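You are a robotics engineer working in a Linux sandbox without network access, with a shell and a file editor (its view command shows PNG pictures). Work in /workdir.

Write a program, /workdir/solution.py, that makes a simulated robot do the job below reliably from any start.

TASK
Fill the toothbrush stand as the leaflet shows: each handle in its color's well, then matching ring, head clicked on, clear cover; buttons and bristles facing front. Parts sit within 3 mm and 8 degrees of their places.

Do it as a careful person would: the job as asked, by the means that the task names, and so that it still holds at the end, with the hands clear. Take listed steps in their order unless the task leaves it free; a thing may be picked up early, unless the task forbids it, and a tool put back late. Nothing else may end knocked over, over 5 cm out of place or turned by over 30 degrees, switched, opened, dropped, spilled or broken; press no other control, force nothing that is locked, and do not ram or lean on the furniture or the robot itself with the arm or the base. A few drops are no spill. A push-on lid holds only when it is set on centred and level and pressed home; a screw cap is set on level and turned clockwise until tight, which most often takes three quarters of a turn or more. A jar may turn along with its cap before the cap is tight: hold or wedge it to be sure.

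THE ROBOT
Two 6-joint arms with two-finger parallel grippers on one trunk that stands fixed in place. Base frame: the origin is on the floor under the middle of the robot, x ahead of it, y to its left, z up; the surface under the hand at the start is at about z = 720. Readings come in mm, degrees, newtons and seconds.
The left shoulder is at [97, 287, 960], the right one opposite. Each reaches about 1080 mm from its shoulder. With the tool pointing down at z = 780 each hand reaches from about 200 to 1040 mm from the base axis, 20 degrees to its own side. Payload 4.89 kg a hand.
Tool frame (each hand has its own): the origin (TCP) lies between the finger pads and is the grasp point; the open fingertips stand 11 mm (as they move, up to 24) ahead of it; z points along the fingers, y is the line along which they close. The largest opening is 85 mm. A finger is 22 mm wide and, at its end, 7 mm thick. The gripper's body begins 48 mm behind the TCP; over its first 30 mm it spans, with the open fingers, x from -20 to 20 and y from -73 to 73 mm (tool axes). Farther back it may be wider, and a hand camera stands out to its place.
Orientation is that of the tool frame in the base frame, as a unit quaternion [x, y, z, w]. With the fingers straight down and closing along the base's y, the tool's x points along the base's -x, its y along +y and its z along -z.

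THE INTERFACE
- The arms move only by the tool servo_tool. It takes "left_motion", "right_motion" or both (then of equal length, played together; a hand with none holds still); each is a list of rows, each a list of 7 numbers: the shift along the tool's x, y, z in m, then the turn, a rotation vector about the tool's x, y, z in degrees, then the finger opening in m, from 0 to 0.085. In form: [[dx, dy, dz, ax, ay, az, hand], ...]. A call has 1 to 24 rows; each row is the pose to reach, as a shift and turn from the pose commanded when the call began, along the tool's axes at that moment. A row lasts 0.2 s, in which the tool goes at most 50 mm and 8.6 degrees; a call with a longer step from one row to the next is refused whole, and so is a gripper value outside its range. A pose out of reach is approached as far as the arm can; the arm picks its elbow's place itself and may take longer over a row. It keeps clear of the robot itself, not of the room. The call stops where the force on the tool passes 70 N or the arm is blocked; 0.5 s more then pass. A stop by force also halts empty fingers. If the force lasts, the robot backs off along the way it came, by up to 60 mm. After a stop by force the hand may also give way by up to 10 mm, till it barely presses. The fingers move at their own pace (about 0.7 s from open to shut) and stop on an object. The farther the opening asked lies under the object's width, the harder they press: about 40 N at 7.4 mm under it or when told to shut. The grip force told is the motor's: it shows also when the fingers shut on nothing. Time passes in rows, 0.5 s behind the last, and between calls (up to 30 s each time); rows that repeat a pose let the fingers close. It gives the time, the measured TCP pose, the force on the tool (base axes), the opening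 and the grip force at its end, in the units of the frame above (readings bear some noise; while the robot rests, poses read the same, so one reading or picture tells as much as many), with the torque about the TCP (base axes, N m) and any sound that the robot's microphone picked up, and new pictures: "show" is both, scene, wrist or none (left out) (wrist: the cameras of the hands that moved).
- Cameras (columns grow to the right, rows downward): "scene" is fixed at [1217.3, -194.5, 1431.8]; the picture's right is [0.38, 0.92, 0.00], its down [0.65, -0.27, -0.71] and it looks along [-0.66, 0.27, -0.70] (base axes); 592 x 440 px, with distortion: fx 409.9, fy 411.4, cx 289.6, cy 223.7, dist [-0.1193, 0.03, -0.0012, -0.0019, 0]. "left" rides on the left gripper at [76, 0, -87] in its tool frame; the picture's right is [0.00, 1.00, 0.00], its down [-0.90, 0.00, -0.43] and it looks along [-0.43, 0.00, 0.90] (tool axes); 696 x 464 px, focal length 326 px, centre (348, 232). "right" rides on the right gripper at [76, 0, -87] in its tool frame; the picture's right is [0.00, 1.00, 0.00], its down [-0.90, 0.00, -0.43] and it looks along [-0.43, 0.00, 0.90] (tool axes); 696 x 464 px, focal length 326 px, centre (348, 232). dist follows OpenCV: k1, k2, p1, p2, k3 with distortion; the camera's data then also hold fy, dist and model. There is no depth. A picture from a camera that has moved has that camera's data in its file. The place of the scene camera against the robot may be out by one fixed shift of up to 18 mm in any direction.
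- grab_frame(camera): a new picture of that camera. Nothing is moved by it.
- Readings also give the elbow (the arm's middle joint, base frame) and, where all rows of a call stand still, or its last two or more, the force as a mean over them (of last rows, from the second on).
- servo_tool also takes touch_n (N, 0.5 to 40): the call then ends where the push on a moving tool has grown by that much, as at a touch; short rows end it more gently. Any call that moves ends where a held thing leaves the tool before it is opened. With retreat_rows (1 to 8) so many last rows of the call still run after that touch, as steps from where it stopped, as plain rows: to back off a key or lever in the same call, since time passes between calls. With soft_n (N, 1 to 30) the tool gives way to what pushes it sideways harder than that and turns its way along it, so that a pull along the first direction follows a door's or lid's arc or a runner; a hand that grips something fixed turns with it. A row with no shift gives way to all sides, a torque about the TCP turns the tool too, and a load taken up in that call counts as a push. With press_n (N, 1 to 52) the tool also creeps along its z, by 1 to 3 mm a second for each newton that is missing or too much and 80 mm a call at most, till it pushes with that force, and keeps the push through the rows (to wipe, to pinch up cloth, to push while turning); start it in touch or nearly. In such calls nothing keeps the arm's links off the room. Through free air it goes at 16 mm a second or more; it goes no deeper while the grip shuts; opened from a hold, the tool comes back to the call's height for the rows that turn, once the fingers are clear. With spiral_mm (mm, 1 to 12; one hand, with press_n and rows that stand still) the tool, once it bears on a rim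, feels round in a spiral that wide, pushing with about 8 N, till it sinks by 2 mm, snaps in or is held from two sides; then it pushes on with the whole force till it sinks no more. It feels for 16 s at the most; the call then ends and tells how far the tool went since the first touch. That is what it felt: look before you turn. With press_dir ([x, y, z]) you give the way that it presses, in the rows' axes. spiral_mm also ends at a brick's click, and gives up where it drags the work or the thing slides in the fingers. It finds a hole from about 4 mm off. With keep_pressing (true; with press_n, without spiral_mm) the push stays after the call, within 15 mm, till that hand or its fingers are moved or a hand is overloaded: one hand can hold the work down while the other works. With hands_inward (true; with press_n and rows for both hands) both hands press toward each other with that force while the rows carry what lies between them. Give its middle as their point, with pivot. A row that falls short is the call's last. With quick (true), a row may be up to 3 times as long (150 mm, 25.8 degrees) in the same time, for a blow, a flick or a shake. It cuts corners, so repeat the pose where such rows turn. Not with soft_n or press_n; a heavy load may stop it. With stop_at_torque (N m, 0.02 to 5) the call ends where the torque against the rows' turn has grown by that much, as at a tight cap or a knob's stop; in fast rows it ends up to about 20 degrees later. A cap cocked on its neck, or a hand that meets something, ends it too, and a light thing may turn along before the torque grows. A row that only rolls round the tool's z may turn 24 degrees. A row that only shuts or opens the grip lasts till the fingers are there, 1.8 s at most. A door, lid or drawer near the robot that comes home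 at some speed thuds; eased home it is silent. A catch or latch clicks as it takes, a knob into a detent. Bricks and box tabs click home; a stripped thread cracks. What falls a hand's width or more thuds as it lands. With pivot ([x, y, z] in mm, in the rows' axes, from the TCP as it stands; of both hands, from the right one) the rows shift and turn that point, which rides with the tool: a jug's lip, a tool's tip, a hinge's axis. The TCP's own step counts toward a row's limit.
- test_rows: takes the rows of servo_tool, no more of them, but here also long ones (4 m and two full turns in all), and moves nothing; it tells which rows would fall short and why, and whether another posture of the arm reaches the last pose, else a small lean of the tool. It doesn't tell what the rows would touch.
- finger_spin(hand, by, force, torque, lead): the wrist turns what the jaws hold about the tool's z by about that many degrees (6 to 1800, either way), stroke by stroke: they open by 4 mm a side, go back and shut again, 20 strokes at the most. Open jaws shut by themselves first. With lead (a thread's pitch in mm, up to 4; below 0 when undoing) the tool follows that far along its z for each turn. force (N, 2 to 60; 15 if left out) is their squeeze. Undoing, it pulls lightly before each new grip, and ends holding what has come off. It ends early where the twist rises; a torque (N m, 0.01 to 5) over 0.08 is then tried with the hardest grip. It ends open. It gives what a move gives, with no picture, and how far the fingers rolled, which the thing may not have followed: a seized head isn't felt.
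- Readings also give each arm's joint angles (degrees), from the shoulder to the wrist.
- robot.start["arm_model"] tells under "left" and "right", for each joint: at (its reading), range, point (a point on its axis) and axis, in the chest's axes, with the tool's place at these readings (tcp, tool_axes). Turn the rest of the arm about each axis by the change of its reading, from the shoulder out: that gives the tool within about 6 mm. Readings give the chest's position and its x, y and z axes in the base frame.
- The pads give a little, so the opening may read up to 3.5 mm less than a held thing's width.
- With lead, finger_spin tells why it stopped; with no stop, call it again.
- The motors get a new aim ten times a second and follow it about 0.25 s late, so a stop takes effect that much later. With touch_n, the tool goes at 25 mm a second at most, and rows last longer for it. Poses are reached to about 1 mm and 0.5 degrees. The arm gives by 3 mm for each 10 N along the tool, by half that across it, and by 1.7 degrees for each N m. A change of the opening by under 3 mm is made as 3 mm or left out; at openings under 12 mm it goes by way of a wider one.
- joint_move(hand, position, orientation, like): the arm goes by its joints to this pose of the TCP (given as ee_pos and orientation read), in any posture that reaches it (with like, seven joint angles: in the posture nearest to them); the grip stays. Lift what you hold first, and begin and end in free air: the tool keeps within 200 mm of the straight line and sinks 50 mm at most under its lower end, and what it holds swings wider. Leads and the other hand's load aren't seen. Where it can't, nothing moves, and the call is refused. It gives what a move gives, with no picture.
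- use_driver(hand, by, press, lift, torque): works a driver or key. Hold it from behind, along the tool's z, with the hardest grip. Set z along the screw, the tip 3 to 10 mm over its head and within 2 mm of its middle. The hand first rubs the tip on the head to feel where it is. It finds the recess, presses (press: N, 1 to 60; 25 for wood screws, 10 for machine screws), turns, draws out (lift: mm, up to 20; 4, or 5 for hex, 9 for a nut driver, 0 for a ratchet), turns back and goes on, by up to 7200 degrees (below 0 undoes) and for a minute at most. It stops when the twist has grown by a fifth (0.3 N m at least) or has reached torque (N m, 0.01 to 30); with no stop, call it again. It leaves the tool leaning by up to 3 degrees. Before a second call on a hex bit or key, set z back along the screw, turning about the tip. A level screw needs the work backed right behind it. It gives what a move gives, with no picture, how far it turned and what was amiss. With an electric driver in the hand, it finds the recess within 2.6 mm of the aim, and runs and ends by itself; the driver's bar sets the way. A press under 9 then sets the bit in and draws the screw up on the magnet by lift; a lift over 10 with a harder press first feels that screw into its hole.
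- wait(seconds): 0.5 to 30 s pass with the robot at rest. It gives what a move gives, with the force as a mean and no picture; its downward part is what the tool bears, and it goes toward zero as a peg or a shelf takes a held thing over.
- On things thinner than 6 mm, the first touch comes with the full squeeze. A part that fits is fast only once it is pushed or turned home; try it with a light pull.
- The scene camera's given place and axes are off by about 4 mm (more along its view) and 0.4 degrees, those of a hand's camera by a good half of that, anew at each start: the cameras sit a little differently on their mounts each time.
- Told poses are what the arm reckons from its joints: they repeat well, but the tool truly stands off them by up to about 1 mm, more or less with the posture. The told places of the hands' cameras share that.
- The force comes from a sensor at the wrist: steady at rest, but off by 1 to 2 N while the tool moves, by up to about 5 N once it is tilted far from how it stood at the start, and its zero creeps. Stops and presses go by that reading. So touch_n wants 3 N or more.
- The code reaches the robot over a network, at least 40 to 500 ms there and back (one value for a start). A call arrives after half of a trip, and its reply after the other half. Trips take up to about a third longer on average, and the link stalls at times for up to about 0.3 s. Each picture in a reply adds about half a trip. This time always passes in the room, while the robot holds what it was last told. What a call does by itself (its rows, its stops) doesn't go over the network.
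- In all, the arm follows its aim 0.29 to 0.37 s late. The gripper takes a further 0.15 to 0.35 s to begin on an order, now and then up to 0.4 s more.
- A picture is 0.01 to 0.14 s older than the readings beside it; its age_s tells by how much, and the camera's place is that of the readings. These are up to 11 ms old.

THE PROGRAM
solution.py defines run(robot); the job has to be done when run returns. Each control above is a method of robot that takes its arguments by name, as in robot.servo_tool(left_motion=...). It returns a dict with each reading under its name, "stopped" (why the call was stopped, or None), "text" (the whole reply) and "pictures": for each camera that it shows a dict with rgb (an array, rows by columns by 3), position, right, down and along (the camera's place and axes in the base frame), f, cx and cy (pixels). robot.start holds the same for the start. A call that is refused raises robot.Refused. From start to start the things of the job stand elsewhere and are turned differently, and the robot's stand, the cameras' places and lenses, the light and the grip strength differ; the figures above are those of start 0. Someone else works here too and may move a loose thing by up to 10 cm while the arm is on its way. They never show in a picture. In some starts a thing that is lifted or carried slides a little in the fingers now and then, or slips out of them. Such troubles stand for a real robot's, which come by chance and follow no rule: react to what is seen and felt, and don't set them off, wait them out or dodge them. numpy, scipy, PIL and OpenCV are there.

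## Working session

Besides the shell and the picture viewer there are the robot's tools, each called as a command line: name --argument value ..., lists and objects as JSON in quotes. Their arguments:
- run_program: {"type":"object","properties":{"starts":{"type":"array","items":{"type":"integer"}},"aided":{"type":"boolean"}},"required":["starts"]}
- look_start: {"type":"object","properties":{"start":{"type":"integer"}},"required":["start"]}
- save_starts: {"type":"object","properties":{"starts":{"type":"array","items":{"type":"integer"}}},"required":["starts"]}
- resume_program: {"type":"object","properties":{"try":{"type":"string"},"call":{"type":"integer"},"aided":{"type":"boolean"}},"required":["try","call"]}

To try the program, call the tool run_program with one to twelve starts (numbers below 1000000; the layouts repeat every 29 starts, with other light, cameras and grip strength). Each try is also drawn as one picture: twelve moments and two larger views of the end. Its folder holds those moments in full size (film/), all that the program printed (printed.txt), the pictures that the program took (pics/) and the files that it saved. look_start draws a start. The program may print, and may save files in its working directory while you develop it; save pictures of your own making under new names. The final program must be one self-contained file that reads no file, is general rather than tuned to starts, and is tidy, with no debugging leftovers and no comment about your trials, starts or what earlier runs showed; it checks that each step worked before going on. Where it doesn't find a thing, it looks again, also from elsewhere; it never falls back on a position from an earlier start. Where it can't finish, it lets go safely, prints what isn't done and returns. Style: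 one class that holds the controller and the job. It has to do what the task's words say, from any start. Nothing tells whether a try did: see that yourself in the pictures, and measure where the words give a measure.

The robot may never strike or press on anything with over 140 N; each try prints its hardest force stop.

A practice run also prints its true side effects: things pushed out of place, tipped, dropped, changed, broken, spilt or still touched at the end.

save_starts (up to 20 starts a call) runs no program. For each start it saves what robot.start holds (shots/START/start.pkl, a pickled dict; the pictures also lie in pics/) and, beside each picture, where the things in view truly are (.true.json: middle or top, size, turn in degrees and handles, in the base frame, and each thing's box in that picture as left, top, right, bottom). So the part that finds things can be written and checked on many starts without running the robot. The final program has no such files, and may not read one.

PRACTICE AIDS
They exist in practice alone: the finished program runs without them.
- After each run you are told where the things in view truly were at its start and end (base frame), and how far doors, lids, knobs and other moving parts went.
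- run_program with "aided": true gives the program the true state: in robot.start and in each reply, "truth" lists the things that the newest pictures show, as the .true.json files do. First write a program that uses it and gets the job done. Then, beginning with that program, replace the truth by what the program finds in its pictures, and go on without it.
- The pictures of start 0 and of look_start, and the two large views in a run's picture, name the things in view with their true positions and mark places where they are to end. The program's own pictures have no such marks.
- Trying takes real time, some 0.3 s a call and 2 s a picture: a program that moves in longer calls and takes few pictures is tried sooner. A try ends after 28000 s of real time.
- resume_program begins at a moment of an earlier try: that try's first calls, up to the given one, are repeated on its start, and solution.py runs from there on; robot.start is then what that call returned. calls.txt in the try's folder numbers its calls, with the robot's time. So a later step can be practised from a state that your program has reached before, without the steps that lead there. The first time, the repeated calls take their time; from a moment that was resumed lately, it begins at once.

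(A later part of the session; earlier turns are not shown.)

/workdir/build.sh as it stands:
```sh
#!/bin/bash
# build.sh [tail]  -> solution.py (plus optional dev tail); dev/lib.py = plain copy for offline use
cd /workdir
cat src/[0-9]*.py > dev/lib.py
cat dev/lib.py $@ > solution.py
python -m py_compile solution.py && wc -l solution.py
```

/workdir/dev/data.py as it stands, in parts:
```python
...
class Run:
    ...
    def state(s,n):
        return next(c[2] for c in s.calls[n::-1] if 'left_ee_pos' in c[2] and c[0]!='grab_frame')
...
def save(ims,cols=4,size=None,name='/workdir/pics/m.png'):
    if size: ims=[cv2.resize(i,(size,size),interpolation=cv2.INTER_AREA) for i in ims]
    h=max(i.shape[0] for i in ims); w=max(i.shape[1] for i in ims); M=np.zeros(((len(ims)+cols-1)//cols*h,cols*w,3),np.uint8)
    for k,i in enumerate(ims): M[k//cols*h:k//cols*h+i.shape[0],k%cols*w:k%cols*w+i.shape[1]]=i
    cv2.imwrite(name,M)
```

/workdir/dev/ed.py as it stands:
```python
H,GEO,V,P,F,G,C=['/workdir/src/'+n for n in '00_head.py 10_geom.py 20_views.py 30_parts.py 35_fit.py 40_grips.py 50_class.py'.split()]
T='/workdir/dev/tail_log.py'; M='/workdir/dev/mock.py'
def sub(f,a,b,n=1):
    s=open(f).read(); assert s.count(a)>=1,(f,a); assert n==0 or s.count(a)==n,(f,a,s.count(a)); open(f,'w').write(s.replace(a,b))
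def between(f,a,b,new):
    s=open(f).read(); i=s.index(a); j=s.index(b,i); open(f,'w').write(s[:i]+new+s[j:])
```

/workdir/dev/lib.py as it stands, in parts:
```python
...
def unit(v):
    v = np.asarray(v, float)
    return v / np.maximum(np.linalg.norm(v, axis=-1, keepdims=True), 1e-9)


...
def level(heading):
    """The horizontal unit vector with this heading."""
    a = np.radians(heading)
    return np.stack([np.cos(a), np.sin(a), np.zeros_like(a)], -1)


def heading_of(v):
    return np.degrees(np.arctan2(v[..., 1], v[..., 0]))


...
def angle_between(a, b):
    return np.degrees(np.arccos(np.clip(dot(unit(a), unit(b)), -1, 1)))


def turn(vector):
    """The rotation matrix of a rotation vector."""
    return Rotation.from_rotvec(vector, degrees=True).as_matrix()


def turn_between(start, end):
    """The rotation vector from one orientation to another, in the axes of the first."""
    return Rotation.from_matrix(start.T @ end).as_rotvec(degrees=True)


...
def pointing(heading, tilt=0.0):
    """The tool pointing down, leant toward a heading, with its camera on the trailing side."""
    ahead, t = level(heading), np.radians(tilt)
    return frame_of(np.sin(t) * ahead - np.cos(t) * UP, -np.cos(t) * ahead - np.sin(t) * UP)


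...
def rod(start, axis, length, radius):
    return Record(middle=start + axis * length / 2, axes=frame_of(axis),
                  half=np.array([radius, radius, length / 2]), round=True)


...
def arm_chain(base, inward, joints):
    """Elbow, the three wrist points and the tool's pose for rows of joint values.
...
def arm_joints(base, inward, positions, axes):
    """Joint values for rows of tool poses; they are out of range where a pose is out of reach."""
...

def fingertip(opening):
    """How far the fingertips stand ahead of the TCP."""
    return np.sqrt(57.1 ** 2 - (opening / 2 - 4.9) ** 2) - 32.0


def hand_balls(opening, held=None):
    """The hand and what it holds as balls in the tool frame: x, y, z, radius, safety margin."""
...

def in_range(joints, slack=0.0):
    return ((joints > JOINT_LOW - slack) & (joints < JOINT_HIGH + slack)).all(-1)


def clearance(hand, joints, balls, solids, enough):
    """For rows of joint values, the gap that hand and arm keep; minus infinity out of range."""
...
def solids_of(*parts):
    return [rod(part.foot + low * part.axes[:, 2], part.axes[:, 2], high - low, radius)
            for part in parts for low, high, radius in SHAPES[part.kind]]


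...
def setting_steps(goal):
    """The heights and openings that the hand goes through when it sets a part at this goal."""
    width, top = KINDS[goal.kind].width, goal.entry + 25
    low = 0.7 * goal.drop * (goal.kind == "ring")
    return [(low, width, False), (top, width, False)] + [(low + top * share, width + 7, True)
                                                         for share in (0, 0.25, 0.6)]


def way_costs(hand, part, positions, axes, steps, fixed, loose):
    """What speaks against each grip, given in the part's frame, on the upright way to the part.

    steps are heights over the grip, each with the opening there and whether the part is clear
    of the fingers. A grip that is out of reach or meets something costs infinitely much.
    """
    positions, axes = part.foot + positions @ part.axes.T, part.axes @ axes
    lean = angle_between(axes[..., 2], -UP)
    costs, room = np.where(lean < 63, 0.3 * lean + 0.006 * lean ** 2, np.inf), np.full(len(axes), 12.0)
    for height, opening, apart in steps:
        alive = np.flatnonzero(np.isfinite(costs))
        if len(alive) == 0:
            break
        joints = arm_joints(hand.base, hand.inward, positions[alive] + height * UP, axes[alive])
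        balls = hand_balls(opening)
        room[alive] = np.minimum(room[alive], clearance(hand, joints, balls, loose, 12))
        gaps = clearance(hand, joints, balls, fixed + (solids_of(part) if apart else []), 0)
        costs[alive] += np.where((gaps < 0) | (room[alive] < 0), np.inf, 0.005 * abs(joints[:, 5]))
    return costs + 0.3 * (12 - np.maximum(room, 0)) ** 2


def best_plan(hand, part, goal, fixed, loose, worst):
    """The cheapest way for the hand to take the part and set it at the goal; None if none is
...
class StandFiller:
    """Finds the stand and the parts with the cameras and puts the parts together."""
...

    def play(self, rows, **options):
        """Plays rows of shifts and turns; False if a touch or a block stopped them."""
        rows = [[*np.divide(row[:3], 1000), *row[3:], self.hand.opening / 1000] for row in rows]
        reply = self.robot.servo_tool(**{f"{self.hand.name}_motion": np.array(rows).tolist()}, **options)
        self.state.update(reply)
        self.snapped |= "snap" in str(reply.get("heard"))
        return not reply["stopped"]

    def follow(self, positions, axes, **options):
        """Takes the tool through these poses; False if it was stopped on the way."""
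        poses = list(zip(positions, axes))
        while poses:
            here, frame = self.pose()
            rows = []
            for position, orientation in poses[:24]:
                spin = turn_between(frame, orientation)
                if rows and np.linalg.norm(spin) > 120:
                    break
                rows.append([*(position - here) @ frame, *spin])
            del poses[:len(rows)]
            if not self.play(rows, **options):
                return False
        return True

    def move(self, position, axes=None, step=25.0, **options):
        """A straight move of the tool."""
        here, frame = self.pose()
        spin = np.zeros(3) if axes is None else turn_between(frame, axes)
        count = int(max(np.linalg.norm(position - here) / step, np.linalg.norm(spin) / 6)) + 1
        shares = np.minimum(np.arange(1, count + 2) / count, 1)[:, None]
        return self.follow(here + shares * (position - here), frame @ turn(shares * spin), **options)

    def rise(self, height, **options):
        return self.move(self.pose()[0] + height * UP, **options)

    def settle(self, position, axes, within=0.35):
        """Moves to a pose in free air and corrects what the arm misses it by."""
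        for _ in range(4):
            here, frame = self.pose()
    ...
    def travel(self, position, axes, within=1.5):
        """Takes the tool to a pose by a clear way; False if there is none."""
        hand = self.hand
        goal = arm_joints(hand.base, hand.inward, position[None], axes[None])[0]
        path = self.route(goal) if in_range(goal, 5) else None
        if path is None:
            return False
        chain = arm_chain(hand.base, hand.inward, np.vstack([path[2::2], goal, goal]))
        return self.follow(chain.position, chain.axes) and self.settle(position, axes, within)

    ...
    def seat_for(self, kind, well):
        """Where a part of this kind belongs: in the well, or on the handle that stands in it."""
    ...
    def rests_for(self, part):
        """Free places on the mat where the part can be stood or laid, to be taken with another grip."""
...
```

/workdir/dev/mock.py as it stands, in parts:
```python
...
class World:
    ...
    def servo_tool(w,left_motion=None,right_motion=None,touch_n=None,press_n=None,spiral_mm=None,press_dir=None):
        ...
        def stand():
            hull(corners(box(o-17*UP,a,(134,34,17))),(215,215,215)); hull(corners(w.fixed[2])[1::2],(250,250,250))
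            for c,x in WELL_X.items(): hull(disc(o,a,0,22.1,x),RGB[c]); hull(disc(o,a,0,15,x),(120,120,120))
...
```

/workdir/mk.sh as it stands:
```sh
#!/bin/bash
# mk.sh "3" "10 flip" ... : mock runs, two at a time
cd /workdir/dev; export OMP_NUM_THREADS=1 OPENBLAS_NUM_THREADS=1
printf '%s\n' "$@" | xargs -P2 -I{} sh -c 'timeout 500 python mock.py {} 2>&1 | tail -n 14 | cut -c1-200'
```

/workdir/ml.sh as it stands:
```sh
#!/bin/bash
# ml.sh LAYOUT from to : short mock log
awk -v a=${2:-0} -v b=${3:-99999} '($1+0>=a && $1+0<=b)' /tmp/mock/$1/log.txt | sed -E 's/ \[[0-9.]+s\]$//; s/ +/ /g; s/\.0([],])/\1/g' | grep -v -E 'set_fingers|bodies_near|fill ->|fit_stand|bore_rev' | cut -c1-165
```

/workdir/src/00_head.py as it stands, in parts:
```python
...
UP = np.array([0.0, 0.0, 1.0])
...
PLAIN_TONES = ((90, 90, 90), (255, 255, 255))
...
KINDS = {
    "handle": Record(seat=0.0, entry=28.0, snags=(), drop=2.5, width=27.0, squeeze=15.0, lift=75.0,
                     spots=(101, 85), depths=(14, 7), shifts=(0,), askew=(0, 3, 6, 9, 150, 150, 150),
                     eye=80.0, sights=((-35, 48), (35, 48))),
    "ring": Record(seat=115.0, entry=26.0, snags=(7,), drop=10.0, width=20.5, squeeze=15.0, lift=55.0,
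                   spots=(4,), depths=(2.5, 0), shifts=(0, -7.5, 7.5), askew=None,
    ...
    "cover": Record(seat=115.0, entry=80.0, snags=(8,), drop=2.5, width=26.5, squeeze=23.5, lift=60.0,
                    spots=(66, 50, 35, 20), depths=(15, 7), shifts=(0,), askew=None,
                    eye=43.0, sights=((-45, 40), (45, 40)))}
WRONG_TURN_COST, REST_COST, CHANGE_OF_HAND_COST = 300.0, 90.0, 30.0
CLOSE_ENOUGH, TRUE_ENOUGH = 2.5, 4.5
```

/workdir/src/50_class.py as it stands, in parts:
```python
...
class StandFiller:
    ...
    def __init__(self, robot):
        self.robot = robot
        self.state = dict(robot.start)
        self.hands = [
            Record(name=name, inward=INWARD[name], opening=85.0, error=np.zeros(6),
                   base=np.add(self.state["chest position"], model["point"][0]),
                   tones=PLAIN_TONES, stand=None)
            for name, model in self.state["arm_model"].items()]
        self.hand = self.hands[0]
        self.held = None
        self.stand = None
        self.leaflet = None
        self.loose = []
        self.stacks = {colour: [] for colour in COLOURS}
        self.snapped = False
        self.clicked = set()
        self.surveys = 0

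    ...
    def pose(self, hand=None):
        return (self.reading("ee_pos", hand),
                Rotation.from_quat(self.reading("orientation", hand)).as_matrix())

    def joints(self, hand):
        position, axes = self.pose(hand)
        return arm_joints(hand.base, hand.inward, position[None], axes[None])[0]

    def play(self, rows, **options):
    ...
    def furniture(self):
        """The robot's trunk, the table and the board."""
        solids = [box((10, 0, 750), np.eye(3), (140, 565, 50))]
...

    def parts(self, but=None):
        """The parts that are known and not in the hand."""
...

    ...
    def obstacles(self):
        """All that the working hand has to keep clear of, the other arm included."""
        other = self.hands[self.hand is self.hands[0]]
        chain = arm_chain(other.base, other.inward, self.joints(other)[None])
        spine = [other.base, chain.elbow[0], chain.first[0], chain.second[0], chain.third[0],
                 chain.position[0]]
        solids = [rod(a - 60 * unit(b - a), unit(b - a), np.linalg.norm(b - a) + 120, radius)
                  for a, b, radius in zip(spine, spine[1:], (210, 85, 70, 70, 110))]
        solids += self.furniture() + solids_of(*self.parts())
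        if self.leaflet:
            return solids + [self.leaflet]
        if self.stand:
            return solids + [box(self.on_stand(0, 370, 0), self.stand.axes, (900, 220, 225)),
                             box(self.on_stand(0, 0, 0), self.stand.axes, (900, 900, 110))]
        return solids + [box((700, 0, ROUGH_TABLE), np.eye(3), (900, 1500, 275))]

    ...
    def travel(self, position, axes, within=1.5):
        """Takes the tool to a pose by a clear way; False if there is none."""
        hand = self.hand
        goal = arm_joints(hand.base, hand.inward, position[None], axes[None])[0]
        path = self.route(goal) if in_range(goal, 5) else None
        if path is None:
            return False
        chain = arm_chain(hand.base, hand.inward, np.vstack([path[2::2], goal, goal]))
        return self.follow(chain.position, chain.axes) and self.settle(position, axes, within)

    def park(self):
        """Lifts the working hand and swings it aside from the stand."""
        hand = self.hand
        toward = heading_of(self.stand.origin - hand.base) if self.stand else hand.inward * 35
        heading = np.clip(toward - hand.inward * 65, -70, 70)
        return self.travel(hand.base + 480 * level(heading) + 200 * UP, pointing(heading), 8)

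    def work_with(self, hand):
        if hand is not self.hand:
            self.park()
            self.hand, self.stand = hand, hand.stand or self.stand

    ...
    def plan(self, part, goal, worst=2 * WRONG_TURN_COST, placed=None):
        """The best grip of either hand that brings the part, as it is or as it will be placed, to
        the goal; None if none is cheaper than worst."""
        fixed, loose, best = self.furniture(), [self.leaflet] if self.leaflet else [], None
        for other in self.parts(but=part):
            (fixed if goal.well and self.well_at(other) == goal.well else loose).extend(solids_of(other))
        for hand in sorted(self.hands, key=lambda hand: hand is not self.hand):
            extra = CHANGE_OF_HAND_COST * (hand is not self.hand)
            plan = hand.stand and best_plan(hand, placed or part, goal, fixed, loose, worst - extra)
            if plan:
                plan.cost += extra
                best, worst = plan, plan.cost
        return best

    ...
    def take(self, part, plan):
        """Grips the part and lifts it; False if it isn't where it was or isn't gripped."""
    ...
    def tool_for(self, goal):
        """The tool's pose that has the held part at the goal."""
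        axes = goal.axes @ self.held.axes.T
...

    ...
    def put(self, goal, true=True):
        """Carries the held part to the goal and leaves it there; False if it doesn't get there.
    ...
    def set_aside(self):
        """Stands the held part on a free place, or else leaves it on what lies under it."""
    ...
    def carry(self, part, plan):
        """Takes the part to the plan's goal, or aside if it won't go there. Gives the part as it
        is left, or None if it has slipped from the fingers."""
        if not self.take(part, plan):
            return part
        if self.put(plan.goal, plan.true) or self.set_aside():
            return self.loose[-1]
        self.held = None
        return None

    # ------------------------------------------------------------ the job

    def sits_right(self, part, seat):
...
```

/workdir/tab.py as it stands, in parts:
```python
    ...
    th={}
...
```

```bash
cd /workdir && cat dev/ed.py && cat > /tmp/e1.py <<'EOF'
import sys; sys.path.insert(0,'/workdir/dev')
from ed import *
sub(GEO,'''def in_range(joints''','''def arm_solids(hand, position, axes):
    """A whole arm with its tool at this pose, generously, as solids."""
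    chain = arm_chain(hand.base, hand.inward, joints_for(hand, position, axes)[None])
    spine = np.vstack([hand.base, chain.elbow, chain.first, chain.second, chain.third, chain.position])
    return [rod(a - 60 * unit(b - a), unit(b - a), np.linalg.norm(b - a) + 120, radius)
            for a, b, radius in zip(spine, spine[1:], (210, 85, 70, 70, 110))]


def in_range(joints''')
sub(GEO,'''def fingertip(opening):''','''def joints_for(hand, position, axes):
    return arm_joints(hand.base, hand.inward, position[None], axes[None])[0]


def fingertip(opening):''')
sub(C,'''        position, axes = self.pose(hand)
        return arm_joints(hand.base, hand.inward, position[None], axes[None])[0]
''','''        return joints_for(hand, *self.pose(hand))

    def partner(self, hand):
        return self.hands[hand is self.hands[0]]
''')
between(C,'''        other = self.hands[self.hand is self.hands[0]]''','''        if self.leaflet:
            return solids + [self.leaflet]''','''        other = self.partner(self.hand)
        solids = arm_solids(other, *self.pose(other)) + self.furniture() + solids_of(*self.parts())
''')
sub(C,"goal = arm_joints(hand.base, hand.inward, position[None], axes[None])[0]","goal = joints_for(hand, position, axes)")
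between(C,'''    def park(self):''','''    def work_with(''','''    def parking(self, hand):
        """The pose in which a hand waits, lifted and swung aside from the stand."""
        toward = heading_of(self.stand.origin - hand.base) if self.stand else hand.inward * 35
        heading = np.clip(toward - hand.inward * 65, -70, 70)
        return hand.base + 480 * level(heading) + 200 * UP, pointing(heading)

    def park(self):
        return self.travel(*self.parking(self.hand), 8)

''')
sub(C,'''            plan = hand.stand and best_plan(hand, placed or part, goal, fixed, loose, worst - extra)
''','''            waiting = arm_solids(self.partner(hand), *self.parking(self.partner(hand)))
            plan = hand.stand and best_plan(hand, placed or part, goal, fixed + waiting, loose, worst - extra)
''')
sub(C,"tones=PLAIN_TONES, stand=None)","tones=PLAIN_TONES, stand=None, mishaps=[])")
sub(G,'''    for height, opening, apart in steps:
        alive''','''    for position, orientation in hand.mishaps:
        costs += MISHAP_COST * ((np.linalg.norm(positions - position, axis=1) < 25)
                                & (np.sum(axes * orientation, axis=(1, 2)) > 2.8))
    for height, opening, apart in steps:
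        alive''')
sub(G,"    of the fingers. A grip that is out of reach or meets something costs infinitely much.","    of the fingers. A grip that is out of reach or meets something costs infinitely much, and one\n    like a grip that has gone wrong before costs more.")
sub(H,"WRONG_TURN_COST, REST_COST, CHANGE_OF_HAND_COST = 300.0, 90.0, 30.0","WRONG_TURN_COST, REST_COST, MISHAP_COST, CHANGE_OF_HAND_COST = 300.0, 90.0, 40.0, 30.0")
between(C,'''        if not self.take(part, plan):
            return part''','''        self.held = None
        return None''','''        if not self.take(part, plan):
            self.hand.mishaps.append((part.foot + part.axes @ plan.position, part.axes @ plan.axes))
            return part
        if self.put(plan.goal, plan.true):
            return self.loose[-1]
        self.hand.mishaps.append(self.tool_for(plan.goal))
        if self.set_aside():
            return self.loose[-1]
''')
EOF
python /tmp/e1.py && ./build.sh dev/tail_log.py && grep -n "def carry" -A16 src/50_class.py && ./mk.sh "19 flip" "25 flip"
```

```text
H,GEO,V,P,F,G,C=['/workdir/src/'+n for n in '00_head.py 10_geom.py 20_views.py 30_parts.py 35_fit.py 40_grips.py 50_class.py'.split()]
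T='/workdir/dev/tail_log.py'; M='/workdir/dev/mock.py'
def sub(f,a,b,n=1):
    s=open(f).read(); assert s.count(a)>=1,(f,a); assert n==0 or s.count(a)==n,(f,a,s.count(a)); open(f,'w').write(s.replace(a,b))
def between(f,a,b,new):
    s=open(f).read(); i=s.index(a); j=s.index(b,i); open(f,'w').write(s[:i]+new+s[j:])
1705 solution.py
550:    def carry(self, part, plan):
551-        """Takes the part to the plan's goal, or aside if it won't go there. Gives the part as it
552-        is left, or None if it has slipped from the fingers."""
553-        if not self.take(part, plan):
554-            self.hand.mishaps.append((part.foot + part.axes @ plan.position, part.axes @ plan.axes))
555-            return part
556-        if self.put(plan.goal, plan.true):
557-            return self.loose[-1]
558-        self.hand.mishaps.append(self.tool_for(plan.goal))
559-        if self.set_aside():
560-            return self.loose[-1]
561-        self.held = None
562-        return None
563-
564-    # ------------------------------------------------------------ the job
565-
566-    def sits_right(self, part, seat):
== layout 25 {'flip': 1}
== 25 OK calls 464 shots 121 takes 18 t 743 real 63
== layout 19 {'flip': 1}
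== 19 OK calls 497 shots 127 takes 17 t 878 real 68
```

```bash
cd /workdir && ./mk.sh "0 slip=2,6,11,16" "3 slide=1,2,3,5,6,7,9,10,11,13,14,15,16" "1 move=22,40,70,100" "2" "4" "6" 2>&1 | tail -n 70
```

```text
  [122] spiral 122
  [164] slide 5
  [186] slide 6
  [209] slide 7
  [231] HAND HITS handle [711. -37. 738.] -1
  [231] HAND HITS handle [711. -37. 738.] -2
  [250] slide 9
  [273] slide 10
  [299] slide 11
  [351] slide 13
  [377] slide 14
  [399] slide 15
  [421] slide 16
== 3 OK calls 455 shots 119 takes 17 t 758 real 53
== layout 1 {'move': '22,40,70,100'}
  [69] handle lies at [1037.  219.  734.] heading -30 front up -0.6
  [125] cover lies at [509. -81. 745.] heading 110 front up 0.9
  [245] cover lies at [640. 164. 733.] heading 147 front up 0.6
  [367] cover lies at [700. 173. 733.] heading -45 front up -0.6
== 1 OK calls 537 shots 146 takes 17 t 945 real 66
== layout 0 {'slip': '2,6,11,16'}
  [96] slip 2
  [96] handle lies at [252.  58. 734.] heading 52 front up -0.3
  [201] slip 6
  [201] handle lies at [281. 120. 734.] heading 115 front up -0.9
  [328] slip 11
  [328] ring lies at [857. -93. 724.] heading -180 front up 0.0
  [400] HAND HITS handle [649. 113. 738.] -1
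  [400] HAND HITS handle [649. 113. 738.] -2
  [463] slip 16
  [463] head lies at [601.  43. 739.] heading 136 front up 1.0
== 0 OK calls 710 shots 189 takes 25 t 1266 real 138
== layout 2 {}
  [426] out of range left [-20.  80.  10. -10.  90.  20.]
== 2 OK calls 481 shots 123 takes 17 t 811 real 49
== layout 4 {}
== 4 OK calls 435 shots 115 takes 16 t 717 real 41
  [427] out of range right [30. 70. 10.  0. 90. 30.]
  [427] out of range right [30. 70.  0.  0. 90. 30.]
ptions):
           ~~~~~~~~~^^^^^^^^^^^^^^^^^
  File "solution.py", line 988, in play
    reply = self.robot.servo_tool(**{f"{self.hand.name}_motion": np.array(rows).tolist()}, **options)
  File "solution.py", line 1628, in call
    reply = getattr(self._r, name)(**k)
  File "/workdir/dev/mock.py", line 66, in servo_tool
    if np.linalg.norm(r[:3]-prev[:3])>.05 or np.linalg.norm(turn_between(turn(prev[3:6]),turn(r[3:6])))>8.6: raise Refused('step')
                                                                                                             ^^^^^^^^^^^^^^^^^^^^^
Refused: step

== 6 ['cover [489. 189. 733.] T90', 'cover [487.   6. 732.] T0', 'cover [598. -83. 732.] T0', 'cover [948. -49. 732.] T0'] calls 428 shots 121 takes 12 t 737 real 85
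```

```bash
cd /workdir && ./ml.sh 6 405 430 | head -n 50; grep -n "File\|in " /tmp/mock/6/log.txt | tail -n 22 | grep File | cut -c1-90;  ./ml.sh 2 410 430
```

```text
 406 best_fit ((v404 v406)) -> (< head 711,113,896.9 y-0.1 T0.0@-74> 0.92) TRUE [711. 113. 897.] y0 T0 d[-0. 0. -0.1] 
 406 > fill (head green) t=708
 410 best_fit ((v408 v410)) -> (< head 770,13,768.0 y54.7 T0.0@-171> 0.97) TRUE [770. 13. 768.] y55 T0 d[-0. -0. -0.] 
 410 plan_for () -> <plan right c20 pos[ 0. 0. 31.07] tilt0 cam-30 trueTrue to green>
 413 fit_part ((v413)) -> (< head 770,13,768.0 y54.7 T0.0@-171> 0.95) TRUE [770. 13. 768.] y55 T0 d[-0. -0. -0.]
 418 take () -> True
 420 fit_part ((v420)) -> (<green handle 772.9,113.2,808.5 y0.2 T0.1@-59> 0.76) TRUE [773. 113. 808.5] y0 T0 d[-0.1 0.2 0. ]
 420 aim () -> None nominal < head 773,113,940.0 y0.0 T0.0@-19> TRUE [773. 113. 940.] y0 T0 d[ 0. 0. -0.] goal [773.01 113.09 861.04]
 422 ! touch None at [773, 113.1, 904.1] F[0, 0, 1]
 422 lower () -> None h=12.0 at [773. 113.1 904.1] F[0. 0. 1.] grip 13.7 0.0
 425 ! None snap at [773, 113.1, 892.1] F[0, 0, np.float64(30.699999999999996)]
 426 click () -> None h=0.9 at [773. 113.1 893. ] F[0. 0. 0.] grip 13.7 0.0
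 428 put () -> True
 428 Traceback (most recent call last):
 428 real 85
 428 end t=737.1000000000022
278:  File "solution.py", line 1698, in run
281:  File "solution.py", line 1563, in run
284:  File "solution.py", line 1654, in outer
286:  File "solution.py", line 1529, in fill
289:  File "solution.py", line 1654, in outer
291:  File "solution.py", line 1274, in measure
294:  File "solution.py", line 1255, in close_views
299:  File "solution.py", line 1654, in outer
301:  File "solution.py", line 1142, in look_from
304:  File "solution.py", line 1654, in outer
306:  File "solution.py", line 1093, in travel
309:  File "solution.py", line 1005, in follow
312:  File "solution.py", line 988, in play
314:  File "solution.py", line 1628, in call
316:  File "/workdir/dev/mock.py", line 66, in servo_tool
 412 best_fit ((v410 v412)) -> (< cover 848,175.1,739.0 y-0.9 T82.9@89> 1.00) TRUE [848. 175. 739.] y-1 T83 d[-0. 0.1 -0. ] [1, 57, 1, 57, 1, -0]
 412 plan_for () -> <plan left c23 pos[17.34 -0.01 63.72] tilt98 cam-0 trueTrue to < cover 815,-77,745.3 y179.0 T90.0@179>>
 415 fit_part ((v415)) -> (< cover 848,175.1,738.9 y-0.9 T82.9@89> 0.99) TRUE [848. 175. 739.] y-1 T83 d[-0. 0.1 -0.1]
 420 take () -> True
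 423 fit_part ((v423)) -> (< cover 815,-77,782.5 y-124.3 T90.0@179> 0.99) TRUE [815. -77. 782.4] y-93 T90 d[-0. -0. 0.1]
 423 aim () -> None nominal < cover 814.9,-77.1,782.4 y179.0 T90.0@179> TRUE [815. -77. 782.4] y-93 T90 d[-0.1 -0.1 -0. ] goal [857.97 -77.79 745.29]
 425 ! touch None at [794.3, -76.6, 762.6] F[0, 0, 1]
 425 lower () -> None h=0.1 at [794.3 -76.6 762.6] F[0. 0. 1.] grip 26.5 0.0
 427 put () -> True
```

```bash
cd /workdir && cat > /tmp/e2.py <<'EOF'
import sys; sys.path.insert(0,'/workdir/dev')
from ed import *
between(C,'''    def play(self''','''    def rise(self''','''    def play(self, rows, **options):
        """Plays rows of shifts and turns; False if they were refused or stopped."""
        rows = [[*np.divide(row[:3], 1000), *row[3:], self.hand.opening / 1000] for row in rows]
        try:
            reply = self.robot.servo_tool(**{f"{self.hand.name}_motion": np.array(rows).tolist()}, **options)
        except self.robot.Refused:
            return False
        self.state.update(reply)
        self.snapped |= "snap" in str(reply.get("heard"))
        return not reply["stopped"]

    def follow(self, poses, step=45.0, **options):
        """Takes the tool through these poses in straight legs; False if it was stopped on the way."""
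        way = [self.pose()]
        for position, axes in poses:
            here, frame = way[-1]
            spin = turn_between(frame, axes)
            count = int(max(np.linalg.norm(position - here) / step, np.linalg.norm(spin) / 7.5)) + 1
            way += [(here + share * (position - here), frame @ turn(share * spin))
                    for share in np.arange(1, count + 1) / count]
        way = way[1:] + way[-1:]
        while way:
            here, frame = self.pose()
            rows = []
            for position, axes in way[:24]:
                spin = turn_between(frame, axes)
                if rows and np.linalg.norm(spin) > 120:
                    break
                rows.append([*(position - here) @ frame, *spin])
            del way[:len(rows)]
            if not self.play(rows, **options):
                return False
        return True

    def move(self, position, axes=None, step=25.0, **options):
        return self.follow([(position, self.pose()[1] if axes is None else axes)], step, **options)

''')
sub(C,'''np.vstack([path[2::2], goal, goal]))
        return self.follow(chain.position, chain.axes) and''','''np.vstack([path[2::2], goal]))
        return self.follow(zip(chain.position, chain.axes)) and''')
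between(G,'''    width, top = KINDS[goal.kind]''','''def way_costs''','''    kind, top = KINDS[goal.kind], goal.entry + 25
    low = 0.7 * goal.drop * (goal.kind == "ring")
    return [(low, kind.width, False), (top, kind.width, False)] + [
        (low + height, kind.width + 7, True) for height in (0, 0.25 * top, 0.6 * top, max(top, kind.lift))]


''')
EOF
python /tmp/e2.py && ./build.sh dev/tail_log.py && ./mk.sh 2 6 7 8 9 11 13 15 2>&1 | tail -n 70
```

```text
1710 solution.py
== layout 6 {}
== 6 OK calls 483 shots 125 takes 18 t 806 real 46
== layout 2 {}
== 2 OK calls 476 shots 123 takes 17 t 807 real 49
== layout 7 {}
== 7 OK calls 456 shots 119 takes 17 t 751 real 40
== layout 8 {}
== 8 OK calls 457 shots 119 takes 16 t 770 real 41
== layout 9 {}
== 9 OK calls 449 shots 117 takes 16 t 750 real 38
== layout 13 {}
== 13 OK calls 478 shots 123 takes 17 t 826 real 42
== layout 15 {}
== 15 OK calls 457 shots 119 takes 16 t 777 real 37
== layout 11 {}
Not done: the cover at the green well.
== 11 ['cover [936. 169. 733.] T90'] calls 649 shots 191 takes 16 t 1186 real 135
```

```bash
cd /workdir && ./ml.sh 11 425 520 | head -n 30; python tab.py 11
```

```text
 426 fit_part ((v426)) -> (< cover 573.1,97,763.1 y90.0 T0.0@-148> 0.99) TRUE [573. 97. 763.] y-70 T0 d[0.1 0. 0.1]
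 431 take () -> True
 433 fit_part ((v433)) -> (< cover 637.1,13,1001.0 y90.0 T0.2@-149> 0.95) TRUE [ 637. 13. 1000.9] y-70 T0 d[0.1 0. 0.1]
 433 fit_part ((v433)) -> (<pink handle 637.2,13.1,808.6 y-0.5 T0.2@-133> 0.59) TRUE [637. 13. 808.5] y0 T0 d[0.2 0.1 0.1]
 433 aim () -> None nominal < cover 637,13,1001.0 y90.0 T0.0@-64> TRUE [ 637. 13. 1000.9] y-70 T0 d[0. 0. 0.1] goal [637.14 13.04 853.04]
 435 ! touch None at [637.1, 13.1, 928.6] F[0, 0, 1]
 435 lower () -> None h=0.1 at [637.1 13.1 928.6] F[0. 0. 1.] grip 26.5 0.0
 437 put () -> True
 441 best_fit ((v439 v441)) -> (< cover 637,13.1,896.1 y90.0 T0.1@-96> 0.99) TRUE [637. 13. 896.] y-70 T0 d[-0. 0.1 0.1] 
 441 > fill (cover blue) t=766
 445 best_fit ((v443 v445)) -> (< cover 760,78,775.1 y90.0 T0.0@-169> 1.00) TRUE [760. 78. 775.] y3 T0 d[ 0. -0. 0.1] [1, 59, 1, 59, 1, 1]
 445 plan_for () -> <plan right c5 pos[ 0. 0. 75.49] tilt0 cam135 trueFalse to blue>
 449 fit_part ((v449)) -> (< cover 760,77.9,775.1 y90.0 T0.0@-174> 0.99) TRUE [760. 78. 775.] y3 T0 d[ 0. -0.1 0.1]
 454 take () -> True
 456 fit_part ((v456)) -> (< cover 699.1,13,1001.0 y165.0 T0.1@-154> 0.99) TRUE [ 699. 13. 1000.9] y78 T0 d[0.1 0. 0.1]
 456 fit_part ((v456)) -> (<blue handle 699.2,13.2,808.5 y0.3 T0.1@-102> 0.58) TRUE [699. 13. 808.5] y0 T0 d[ 0.2 0.2 -0. ]
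 456 aim () -> None nominal < cover 699,13,1001.0 y165.0 T0.0@-151> TRUE [ 699. 13. 1000.9] y78 T0 d[-0. -0. 0.1] goal [699.14 13.13 853.04]
 458 ! touch None at [699.1, 13.1, 928.6] F[0, 0, 1]
 458 lower () -> None h=0.1 at [699.1 13.1 928.6] F[0. 0. 1.] grip 26.5 0.0
 460 put () -> True
 464 best_fit ((v462 v464)) -> (< cover 699,13,896.2 y165.0 T0.1@-150> 1.00) TRUE [699. 13. 896.] y78 T0 d[-0. 0. 0.2] 
 464 > fill (cover yellow) t=808
 469 best_fit ((v466 v469)) -> (< cover 937,125.8,732.9 y-179.1 T89.7@-89> 1.00) TRUE [937. 126. 733.] y-179 T90 d[-0. -0.2 -0.1] [-0, 53, -0, 53, 1, 0]
 469 plan_for () -> None
 474 best_fit ((v472 v474)) -> (< cover 487,-108,775.1 y90.0 T0.0@-132> 1.00) TRUE [ 487. -108. 775.] y35 T0 d[-0. 0. 0.1] [1, 59, 1, 59, 1, 8]
 474 plan_for () -> <plan right c0 pos[ 0. 0. 75.49] tilt0 cam-165 trueFalse to yellow>
 478 fit_part ((v478)) -> (< cover 487,-108,775.1 y90.0 T0.0@-135> 0.99) TRUE [ 487. -108. 775.] y35 T0 d[0. 0. 0.1]
 483 take () -> True
 485 fit_part ((v485)) -> (< cover 761.1,13.1,1001.0 y90.0 T0.1@-159> 0.99) TRUE [ 761. 13.1 1000.9] y35 T0 d[0.1 0. 0.1]
 485 fit_part ((v485)) -> (<yellow handle 761.1,13.3,808.7 y-0.9 T0.2@-103> 0.58) TRUE [761. 13. 808.5] y-1 T0 d[0.1 0.3 0.2]
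==  11 16 cam [ 568.8 -290.1 1667.5] (440, 592, 3) 470 326.0 (464, 696, 3) L [690.8, 340.1, 992.0] R [618.9, -329.2, 1051.4] [0.0, -0.1, 959.7]
   H g 455,18,803 y-55; b 530,18,803 y40; p 930,18,803 y-30; y 1005,18,803 y60
   B  640,-87,768 y25;  700,-87,768 y-40;  760,-88,768 y10;  820,-87,768 y55
   R p 453,-193,731 y29 T52; y 494,-173,736 y40; g 865,-137,736 y0; b 915,-231,724 y-93
   C  487,-108,775 y35;  573,97,763 y-70;  760,78,775 y3;  937,126,733 y-179 T90
```

```bash
cd /workdir/dev && cat > t_job.py <<'EOF'
from data import *
import lib
def load(S):
    job=StandFiller.__new__(StandFiller); vars(job).update(pickle.load(open(f'/tmp/mock/{S}/job.pkl','rb'))); return job
if __name__=='__main__':
    job=load(11); part=[p for p in job.loose if p.kind=='cover'][0]; print(part, job.leaflet)
    seat=job.seat_for('cover','green')
    rests=job.rests_for(part); print(len(rests))
    for r in rests:
        f=job.plan(part,r,900)
        s=f and job.plan(part,seat,900,f.goal)
        print(r.foot.round(), r.axes[:,2].round(1), f and (f.hand.name,round(f.cost)), s and round(s.cost))
EOF
python t_job.py
```

```text
namespace(kind='cover', colour=None, foot=array([936.36, 169.28, 732.81]), axes=array([[ 0.  , -1.  ,  0.02],
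       [ 0.  , -0.02, -1.  ],
       [ 1.  ,  0.  ,  0.  ]]), share=np.float64(0.9884057971014493)) namespace(middle=array([730.75, 334.3 , 805.36]), axes=array([[ 1.  , -0.  ,  0.  ],
       [ 0.  ,  0.5 , -0.87],
       [ 0.  ,  0.87,  0.5 ]]), half=array([212. , 152.5,  95. ]), round=False)
28
[ 865. -127.  732.] [0. 0. 1.] None None
[864. -84. 745.] [ 0. -1.  0.] None None
[ 822. -128.  745.] [1. 0. 0.] None None
[ 835. -158.  745.] [0.7 0.7 0. ] None None
[ 866. -170.  745.] [-0.  1.  0.] None None
[ 908. -126.  745.] [-1. -0.  0.] None None
[895. -96. 745.] [-0.7 -0.7  0. ] None None
[ 730. -137.  732.] [0. 0. 1.] None None
[729. -94. 745.] [ 0. -1.  0.] None None
[ 687. -138.  745.] [1. 0. 0.] None None
[ 731. -180.  745.] [-0.  1.  0.] None None
[ 773. -136.  745.] [-1. -0.  0.] None None
[ 955. -137.  732.] [0. 0. 1.] None None
[954. -94. 745.] [ 0. -1.  0.] None None
[ 924. -107.  745.] [ 0.7 -0.7  0. ] None None
[ 912. -138.  745.] [1. 0. 0.] None None
[ 925. -168.  745.] [0.7 0.7 0. ] None None
[ 956. -180.  745.] [-0.  1.  0.] None None
[ 986. -167.  745.] [-0.7  0.7  0. ] None None
[ 998. -136.  745.] [-1. -0.  0.] None None
[ 985. -106.  745.] [-0.7 -0.7  0. ] None None
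[ 610. -137.  732.] [0. 0. 1.] None None
[609. -94. 745.] [ 0. -1.  0.] None None
[ 579. -107.  745.] [ 0.7 -0.7  0. ] None None
[ 567. -138.  745.] [1. 0. 0.] None None
[ 611. -180.  745.] [-0.  1.  0.] None None
[ 641. -167.  745.] [-0.7  0.7  0. ] None None
[ 653. -136.  745.] [-1. -0.  0.] None None
```

```bash
cd /workdir && ls shots/11/pics/ && python - <<'EOF'
from PIL import Image
im=Image.open('/workdir/shots/11/pics/000_scene.png'); print(im.size)
im.resize((im.width*2,im.height*2),Image.LANCZOS).save('/workdir/pics/m.png')
EOF
```

```text
000_left.json
000_left.png
000_left.true.json
000_right.json
000_right.png
000_right.true.json
000_scene.json
000_scene.png
000_scene.true.json
(592, 440)
```

View /workdir/pics/m.png

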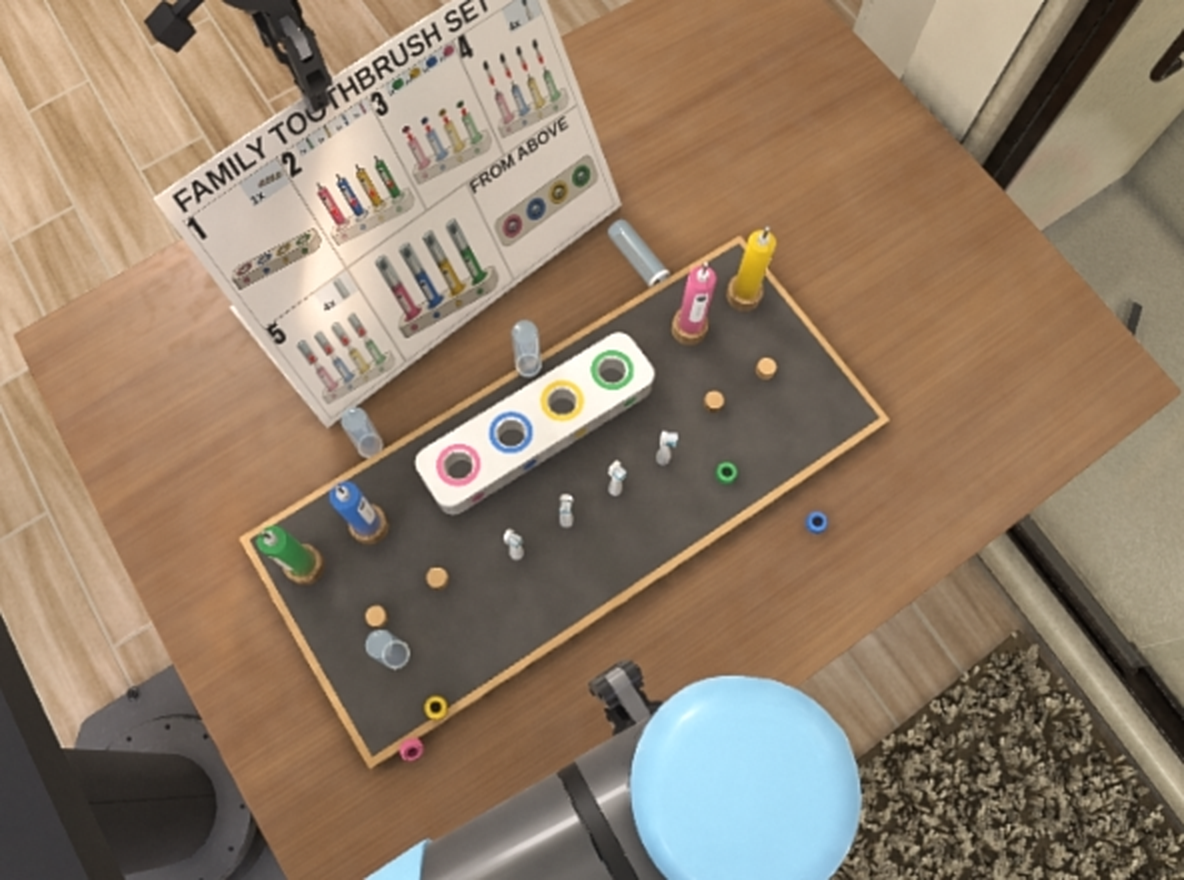

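```bash
cd /workdir/dev && cat > /tmp/d1.py <<'EOF'
import sys; sys.path.insert(0,'/workdir/dev')
from t_job import *
job=load(11); part=[p for p in job.loose if p.kind=='cover'][0]
for hand in job.hands:
  for tilt in (0,15,30):
    for h in (0,90,180,270):
        A=pointing(float(h),tilt); p=part.foot+part.axes[:,2]*43+5*UP
        out=[]
        for up in (0,60):
            j=joints_for(hand,p+up*UP,A)[None]
            w=arm_solids(job.partner(hand),*job.parking(job.partner(hand)))
            out.append((j[0].round(),[round(float(clearance(hand,j,hand_balls(41.5),s,30)[0]),0) for s in ([job.leaflet],job.furniture(),w,solids_of(*job.parts(but=part)))]))
        print(hand.name,tilt,h,out[0],out[1][1])
EOF
python /tmp/d1.py | grep left
```

```text
left 0 0 (array([-10.,  85.,   7.,   0.,  90.,  10.]), [-inf, -inf, -inf, -inf]) [-inf, -inf, -inf, -inf]
left 0 90 (array([-10.,  85.,   7.,   0.,  90., 100.]), [-inf, -inf, -inf, -inf]) [-inf, -inf, -inf, -inf]
left 0 180 (array([ -10.,   85.,    7.,   -0.,   90., -170.]), [-inf, -inf, -inf, -inf]) [-inf, -inf, -inf, -inf]
left 0 270 (array([-10.,  85.,   7.,   0.,  90., -80.]), [-inf, -inf, -inf, -inf]) [-inf, -inf, -inf, -inf]
left 15 0 (array([-11.,  70.,  44.,  15.,  87.,  11.]), [-52.0, -7.0, 30.0, 30.0]) [-22.0, 30.0, 30.0, 30.0]
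left 15 90 (array([-14.,  89.,   0.,  -4.,  75., 104.]), [-inf, -inf, -inf, -inf]) [-inf, -inf, -inf, -inf]
left 15 180 (array([ -10.,   88.,    0.,  -15.,   92., -171.]), [-inf, -inf, -inf, -inf]) [-inf, -inf, -inf, -inf]
left 15 270 (array([ -6.,  77.,  25.,   2., 105., -84.]), [-56.0, -7.0, 30.0, 30.0]) [-9.0, 30.0, 30.0, 30.0]
left 30 0 (array([-12.,  67.,  58.,  29.,  84.,  10.]), [-75.0, -8.0, 30.0, 30.0]) [-45.0, 30.0, 30.0, 30.0]
left 30 90 (array([-17.,  90.,   0., -10.,  61., 110.]), [-inf, -inf, -inf, -inf]) [-inf, -inf, -inf, -inf]
left 30 180 (array([  -9.,   88.,    0.,  -30.,   94., -172.]), [-inf, -inf, -inf, -inf]) [-inf, -inf, -inf, -inf]
left 30 270 (array([ -3.,  75.,  33.,   1., 120., -87.]), [-76.0, -8.0, 30.0, 30.0]) [-30.0, 30.0, 30.0, 30.0]
```

```bash
cd /workdir/dev && cat > /tmp/d2.py <<'EOF'
import sys; sys.path.insert(0,'/workdir/dev')
from t_job import *
job=load(11); part=[p for p in job.loose if p.kind=='cover'][0]
print([(h.name,h.base) for h in job.hands])
res=[]
for hand in job.hands:
  for spot in (8,20,35,50,66,78):
   for depth in (7,2):
    for tilt in np.arange(-180,180,5.):
        hs=np.arange(0,360,5.); A=pointing(hs,tilt); p=spot*UP+A@(0,0,depth-fingertip(26.5))
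        p,A=part.foot+p@part.axes.T,part.axes@A
        j=arm_joints(hand.base,hand.inward,p,A); j2=arm_joints(hand.base,hand.inward,p+40*UP,A)
        ok=in_range(j)&(A[:,2,2]<-.2)
        if not ok.any(): continue
        g=np.array([clearance(hand,j[ok],hand_balls(34),s,30) for s in ([job.leaflet],job.furniture(),solids_of(*job.parts(but=part)))]).T
        for k,i in enumerate(np.flatnonzero(ok)):
            res.append((g[k].min(),g[k][:2].min(),hand.name,spot,depth,tilt,round(angle_between(A[i,:,2],-UP)),round(heading_of(A[i,:,2])),round(A[i,2,1],2),g[k].round(),j[i].round(),in_range(j2[i])))
for key in (0,1):
  for r in sorted(res,key=lambda r:-r[key])[:8]: print(*r[2:])
  print()
EOF
python /tmp/d2.py
```

```text
[('left', array([ 60. , 419.9, 959.7])), ('right', array([  60. , -420.1,  959.7]))]
left 50 2 -80.0 14 46 -0.17 [ 6.  5. 28.] [-14.  75.  28.   7.  78. 105.] True
left 50 2 80.0 14 46 0.17 [ 6.  5. 28.] [-14.  75.  28.   7.  78. -75.] True
left 66 2 -80.0 18 35 -0.26 [13.  3.  7.] [-15.  73.  35.  12.  76. 106.] True
left 66 2 80.0 18 35 0.26 [13.  3.  7.] [-15.  73.  35.  12.  76. -74.] True
left 35 2 75.0 21 47 0.26 [ 5.  3. 11.] [-15.  73.  36.  10.  72. -74.] True
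left 35 2 -75.0 21 47 -0.26 [ 5.  3. 11.] [-15.  73.  36.  10.  72. 106.] True
left 20 2 -70.0 25 55 -0.26 [8. 2. 3.] [-15.  74.  34.   9.  67. 107.] True
left 20 2 70.0 25 55 0.26 [8. 2. 3.] [-15.  74.  34.   9.  67. -73.] True

left 50 2 -80.0 14 46 -0.17 [ 6.  5. 28.] [-14.  75.  28.   7.  78. 105.] True
left 50 2 80.0 14 46 0.17 [ 6.  5. 28.] [-14.  75.  28.   7.  78. -75.] True
left 66 2 -80.0 18 35 -0.26 [13.  3.  7.] [-15.  73.  35.  12.  76. 106.] True
left 66 2 80.0 18 35 0.26 [13.  3.  7.] [-15.  73.  35.  12.  76. -74.] True
left 66 2 -75.0 21 47 -0.26 [13.  3. -9.] [-17.  76.  29.  10.  71. 108.] True
left 66 2 75.0 21 47 0.26 [13.  3. -9.] [-17.  76.  29.  10.  71. -72.] True
left 50 2 -75.0 21 47 -0.26 [17.  3.  0.] [-16.  74.  33.  10.  71. 107.] True
left 50 2 75.0 21 47 0.26 [17.  3.  0.] [-16.  74.  33.  10.  71. -73.] True
```

```bash
cd /workdir && sed -i 's/depths=(15, 7), shifts=(0,), askew=None/depths=(15, 7, 3), shifts=(0,), askew=None/; s/spots=(101, 85), depths=(14, 7)/spots=(101, 85), depths=(14, 7, 3)/' src/00_head.py && ./build.sh dev/tail_log.py && ./mk.sh 11 16 17 22 23 24 27 28 2>&1 | tail -n 70
```

```text
1710 solution.py
== layout 16 {}
== 16 OK calls 455 shots 119 takes 16 t 768 real 38
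== layout 11 {}
== 11 OK calls 547 shots 143 takes 18 t 987 real 74
== layout 17 {}
== 17 OK calls 456 shots 119 takes 17 t 747 real 37
== layout 23 {}
Not done: the ring at the pink well.
Not done: the head at the pink well.
Not done: the cover at the pink well.
== 23 ['cover [346. 216. 733.] T90', 'head [590.  63. 732.] T0'] calls 516 shots 160 takes 13 t 905 real 138
== layout 24 {}
== 24 OK calls 454 shots 119 takes 16 t 780 real 32
== layout 22 {}
Not done: the ring at the yellow well.
Not done: the head at the yellow well.
Not done: the cover at the yellow well.
== 22 ['cover [381.   3. 732.] T0', 'head [710. -38. 732.] T0'] calls 596 shots 173 takes 14 t 1119 real 179
== layout 28 {}
== 28 OK calls 472 shots 123 takes 16 t 826 real 32
== layout 27 {}
Not done: the cover at the green well.
== 27 ['cover [965. -72. 732.] T0'] calls 580 shots 171 takes 16 t 1019 real 62
```

```bash
cd /workdir; python tab.py 22 23 27; for s in 22 23; do echo == $s; grep -n "fill (ring" /tmp/mock/$s/log.txt | head; done; ./ml.sh 23 160 215 | head -n 24
```

```text
==  22 16 cam [ 770.4 -174.6 1698.1] (440, 592, 3) 486 326.0 (464, 696, 3) L [660.8, 252.1, 1029.0] R [543.3, -138.9, 1017.6] [0.0, 0.0, 960.0]
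   H g 405,68,803 y-55; b 480,68,803 y40; p 880,68,803 y-30; y 955,68,803 y60
   B  590,-37,768 y25;  650,-37,768 y-40;  710,-38,768 y10;  770,-37,768 y55
   R p 529,-97,736 y-143; g 815,-87,736 y0; b 879,-126,736 y-58
   C  381,3,775 y88;  471,189,733 y5 T90;  869,180,733 y-180 T90;  979,-105,775 y-111
==  23 16 cam [1136.4  -66.  1598.2] (440, 592, 3) 437 326.0 (464, 696, 3) L [546.4, 304.4, 1022.1] R [609.2, -111.2, 984.9] [-0.1, 0.0, 960.0]
   H g 405,168,803 y-55; b 480,168,803 y40; p 880,168,803 y-30; y 955,168,803 y60
   B  590,63,768 y25;  650,63,768 y-40;  710,62,768 y10;  770,63,768 y55
   R y 472,-31,736 y176; g 786,-94,724 y-12; b 880,13,736 y0
   C  312,242,733 y53 T90;  441,291,733 y-180 T90;  897,65,775 y72;  930,0,775 y3
==  27 16 cam [ 811.5 -269.  1674.9] (440, 592, 3) 474 326.0 (464, 696, 3) L [538.4, 254.9, 1032.9] R [549.8, -106.9, 1080.9] [0.1, 0.2, 959.9]
   H g 405,118,803 y-55; b 480,118,803 y40; p 880,118,803 y-30; y 955,118,803 y60
   B  590,13,768 y25;  650,13,768 y-40;  710,12,768 y10;  770,13,768 y55
   R p 514,-79,736 y-33; y 593,-67,736 y-108; b 861,-141,724 y-112; g 861,-36,736 y-139
   C  401,209,763 y-133;  482,199,763 y-9;  917,240,733 y178 T90;  965,-72,775 y49
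== 22
101: 160 > fill (ring pink) t=304
116: 183 > fill (ring blue) t=340
133: 213 > fill (ring yellow) t=398
185: 294 > fill (ring green) t=563
200: 317 > fill (ring yellow) t=602
== 23
101: 146 > fill (ring pink) t=258
161: 218 > fill (ring blue) t=400
176: 240 > fill (ring yellow) t=437
191: 262 > fill (ring green) t=470
206: 284 > fill (ring pink) t=503
 169 survey () -> None
 186 survey () -> None
 201 survey () -> None
```

```bash
cd /workdir && ./ml.sh 27 425 470 | head -n 24; cat > /tmp/d3.py <<'EOF'
import sys; sys.path.insert(0,'/workdir/dev')
from t_job import *
job=load(27); part=[p for p in job.loose if p.kind=='cover'][0]; print(part.foot)
seat=job.seat_for('cover','green')
for r in job.rests_for(part):
    f=job.plan(part,r,900)
    s=f and job.plan(part,seat,900,f.goal)
    if f: print(r.foot.round(), r.axes[:,2].round(1), f and (f.hand.name,round(f.cost)), s and round(s.cost))
EOF
python /tmp/d3.py
```

```text
 445 survey () -> None
 462 survey () -> None
[965.   -72.03 732.02]
```

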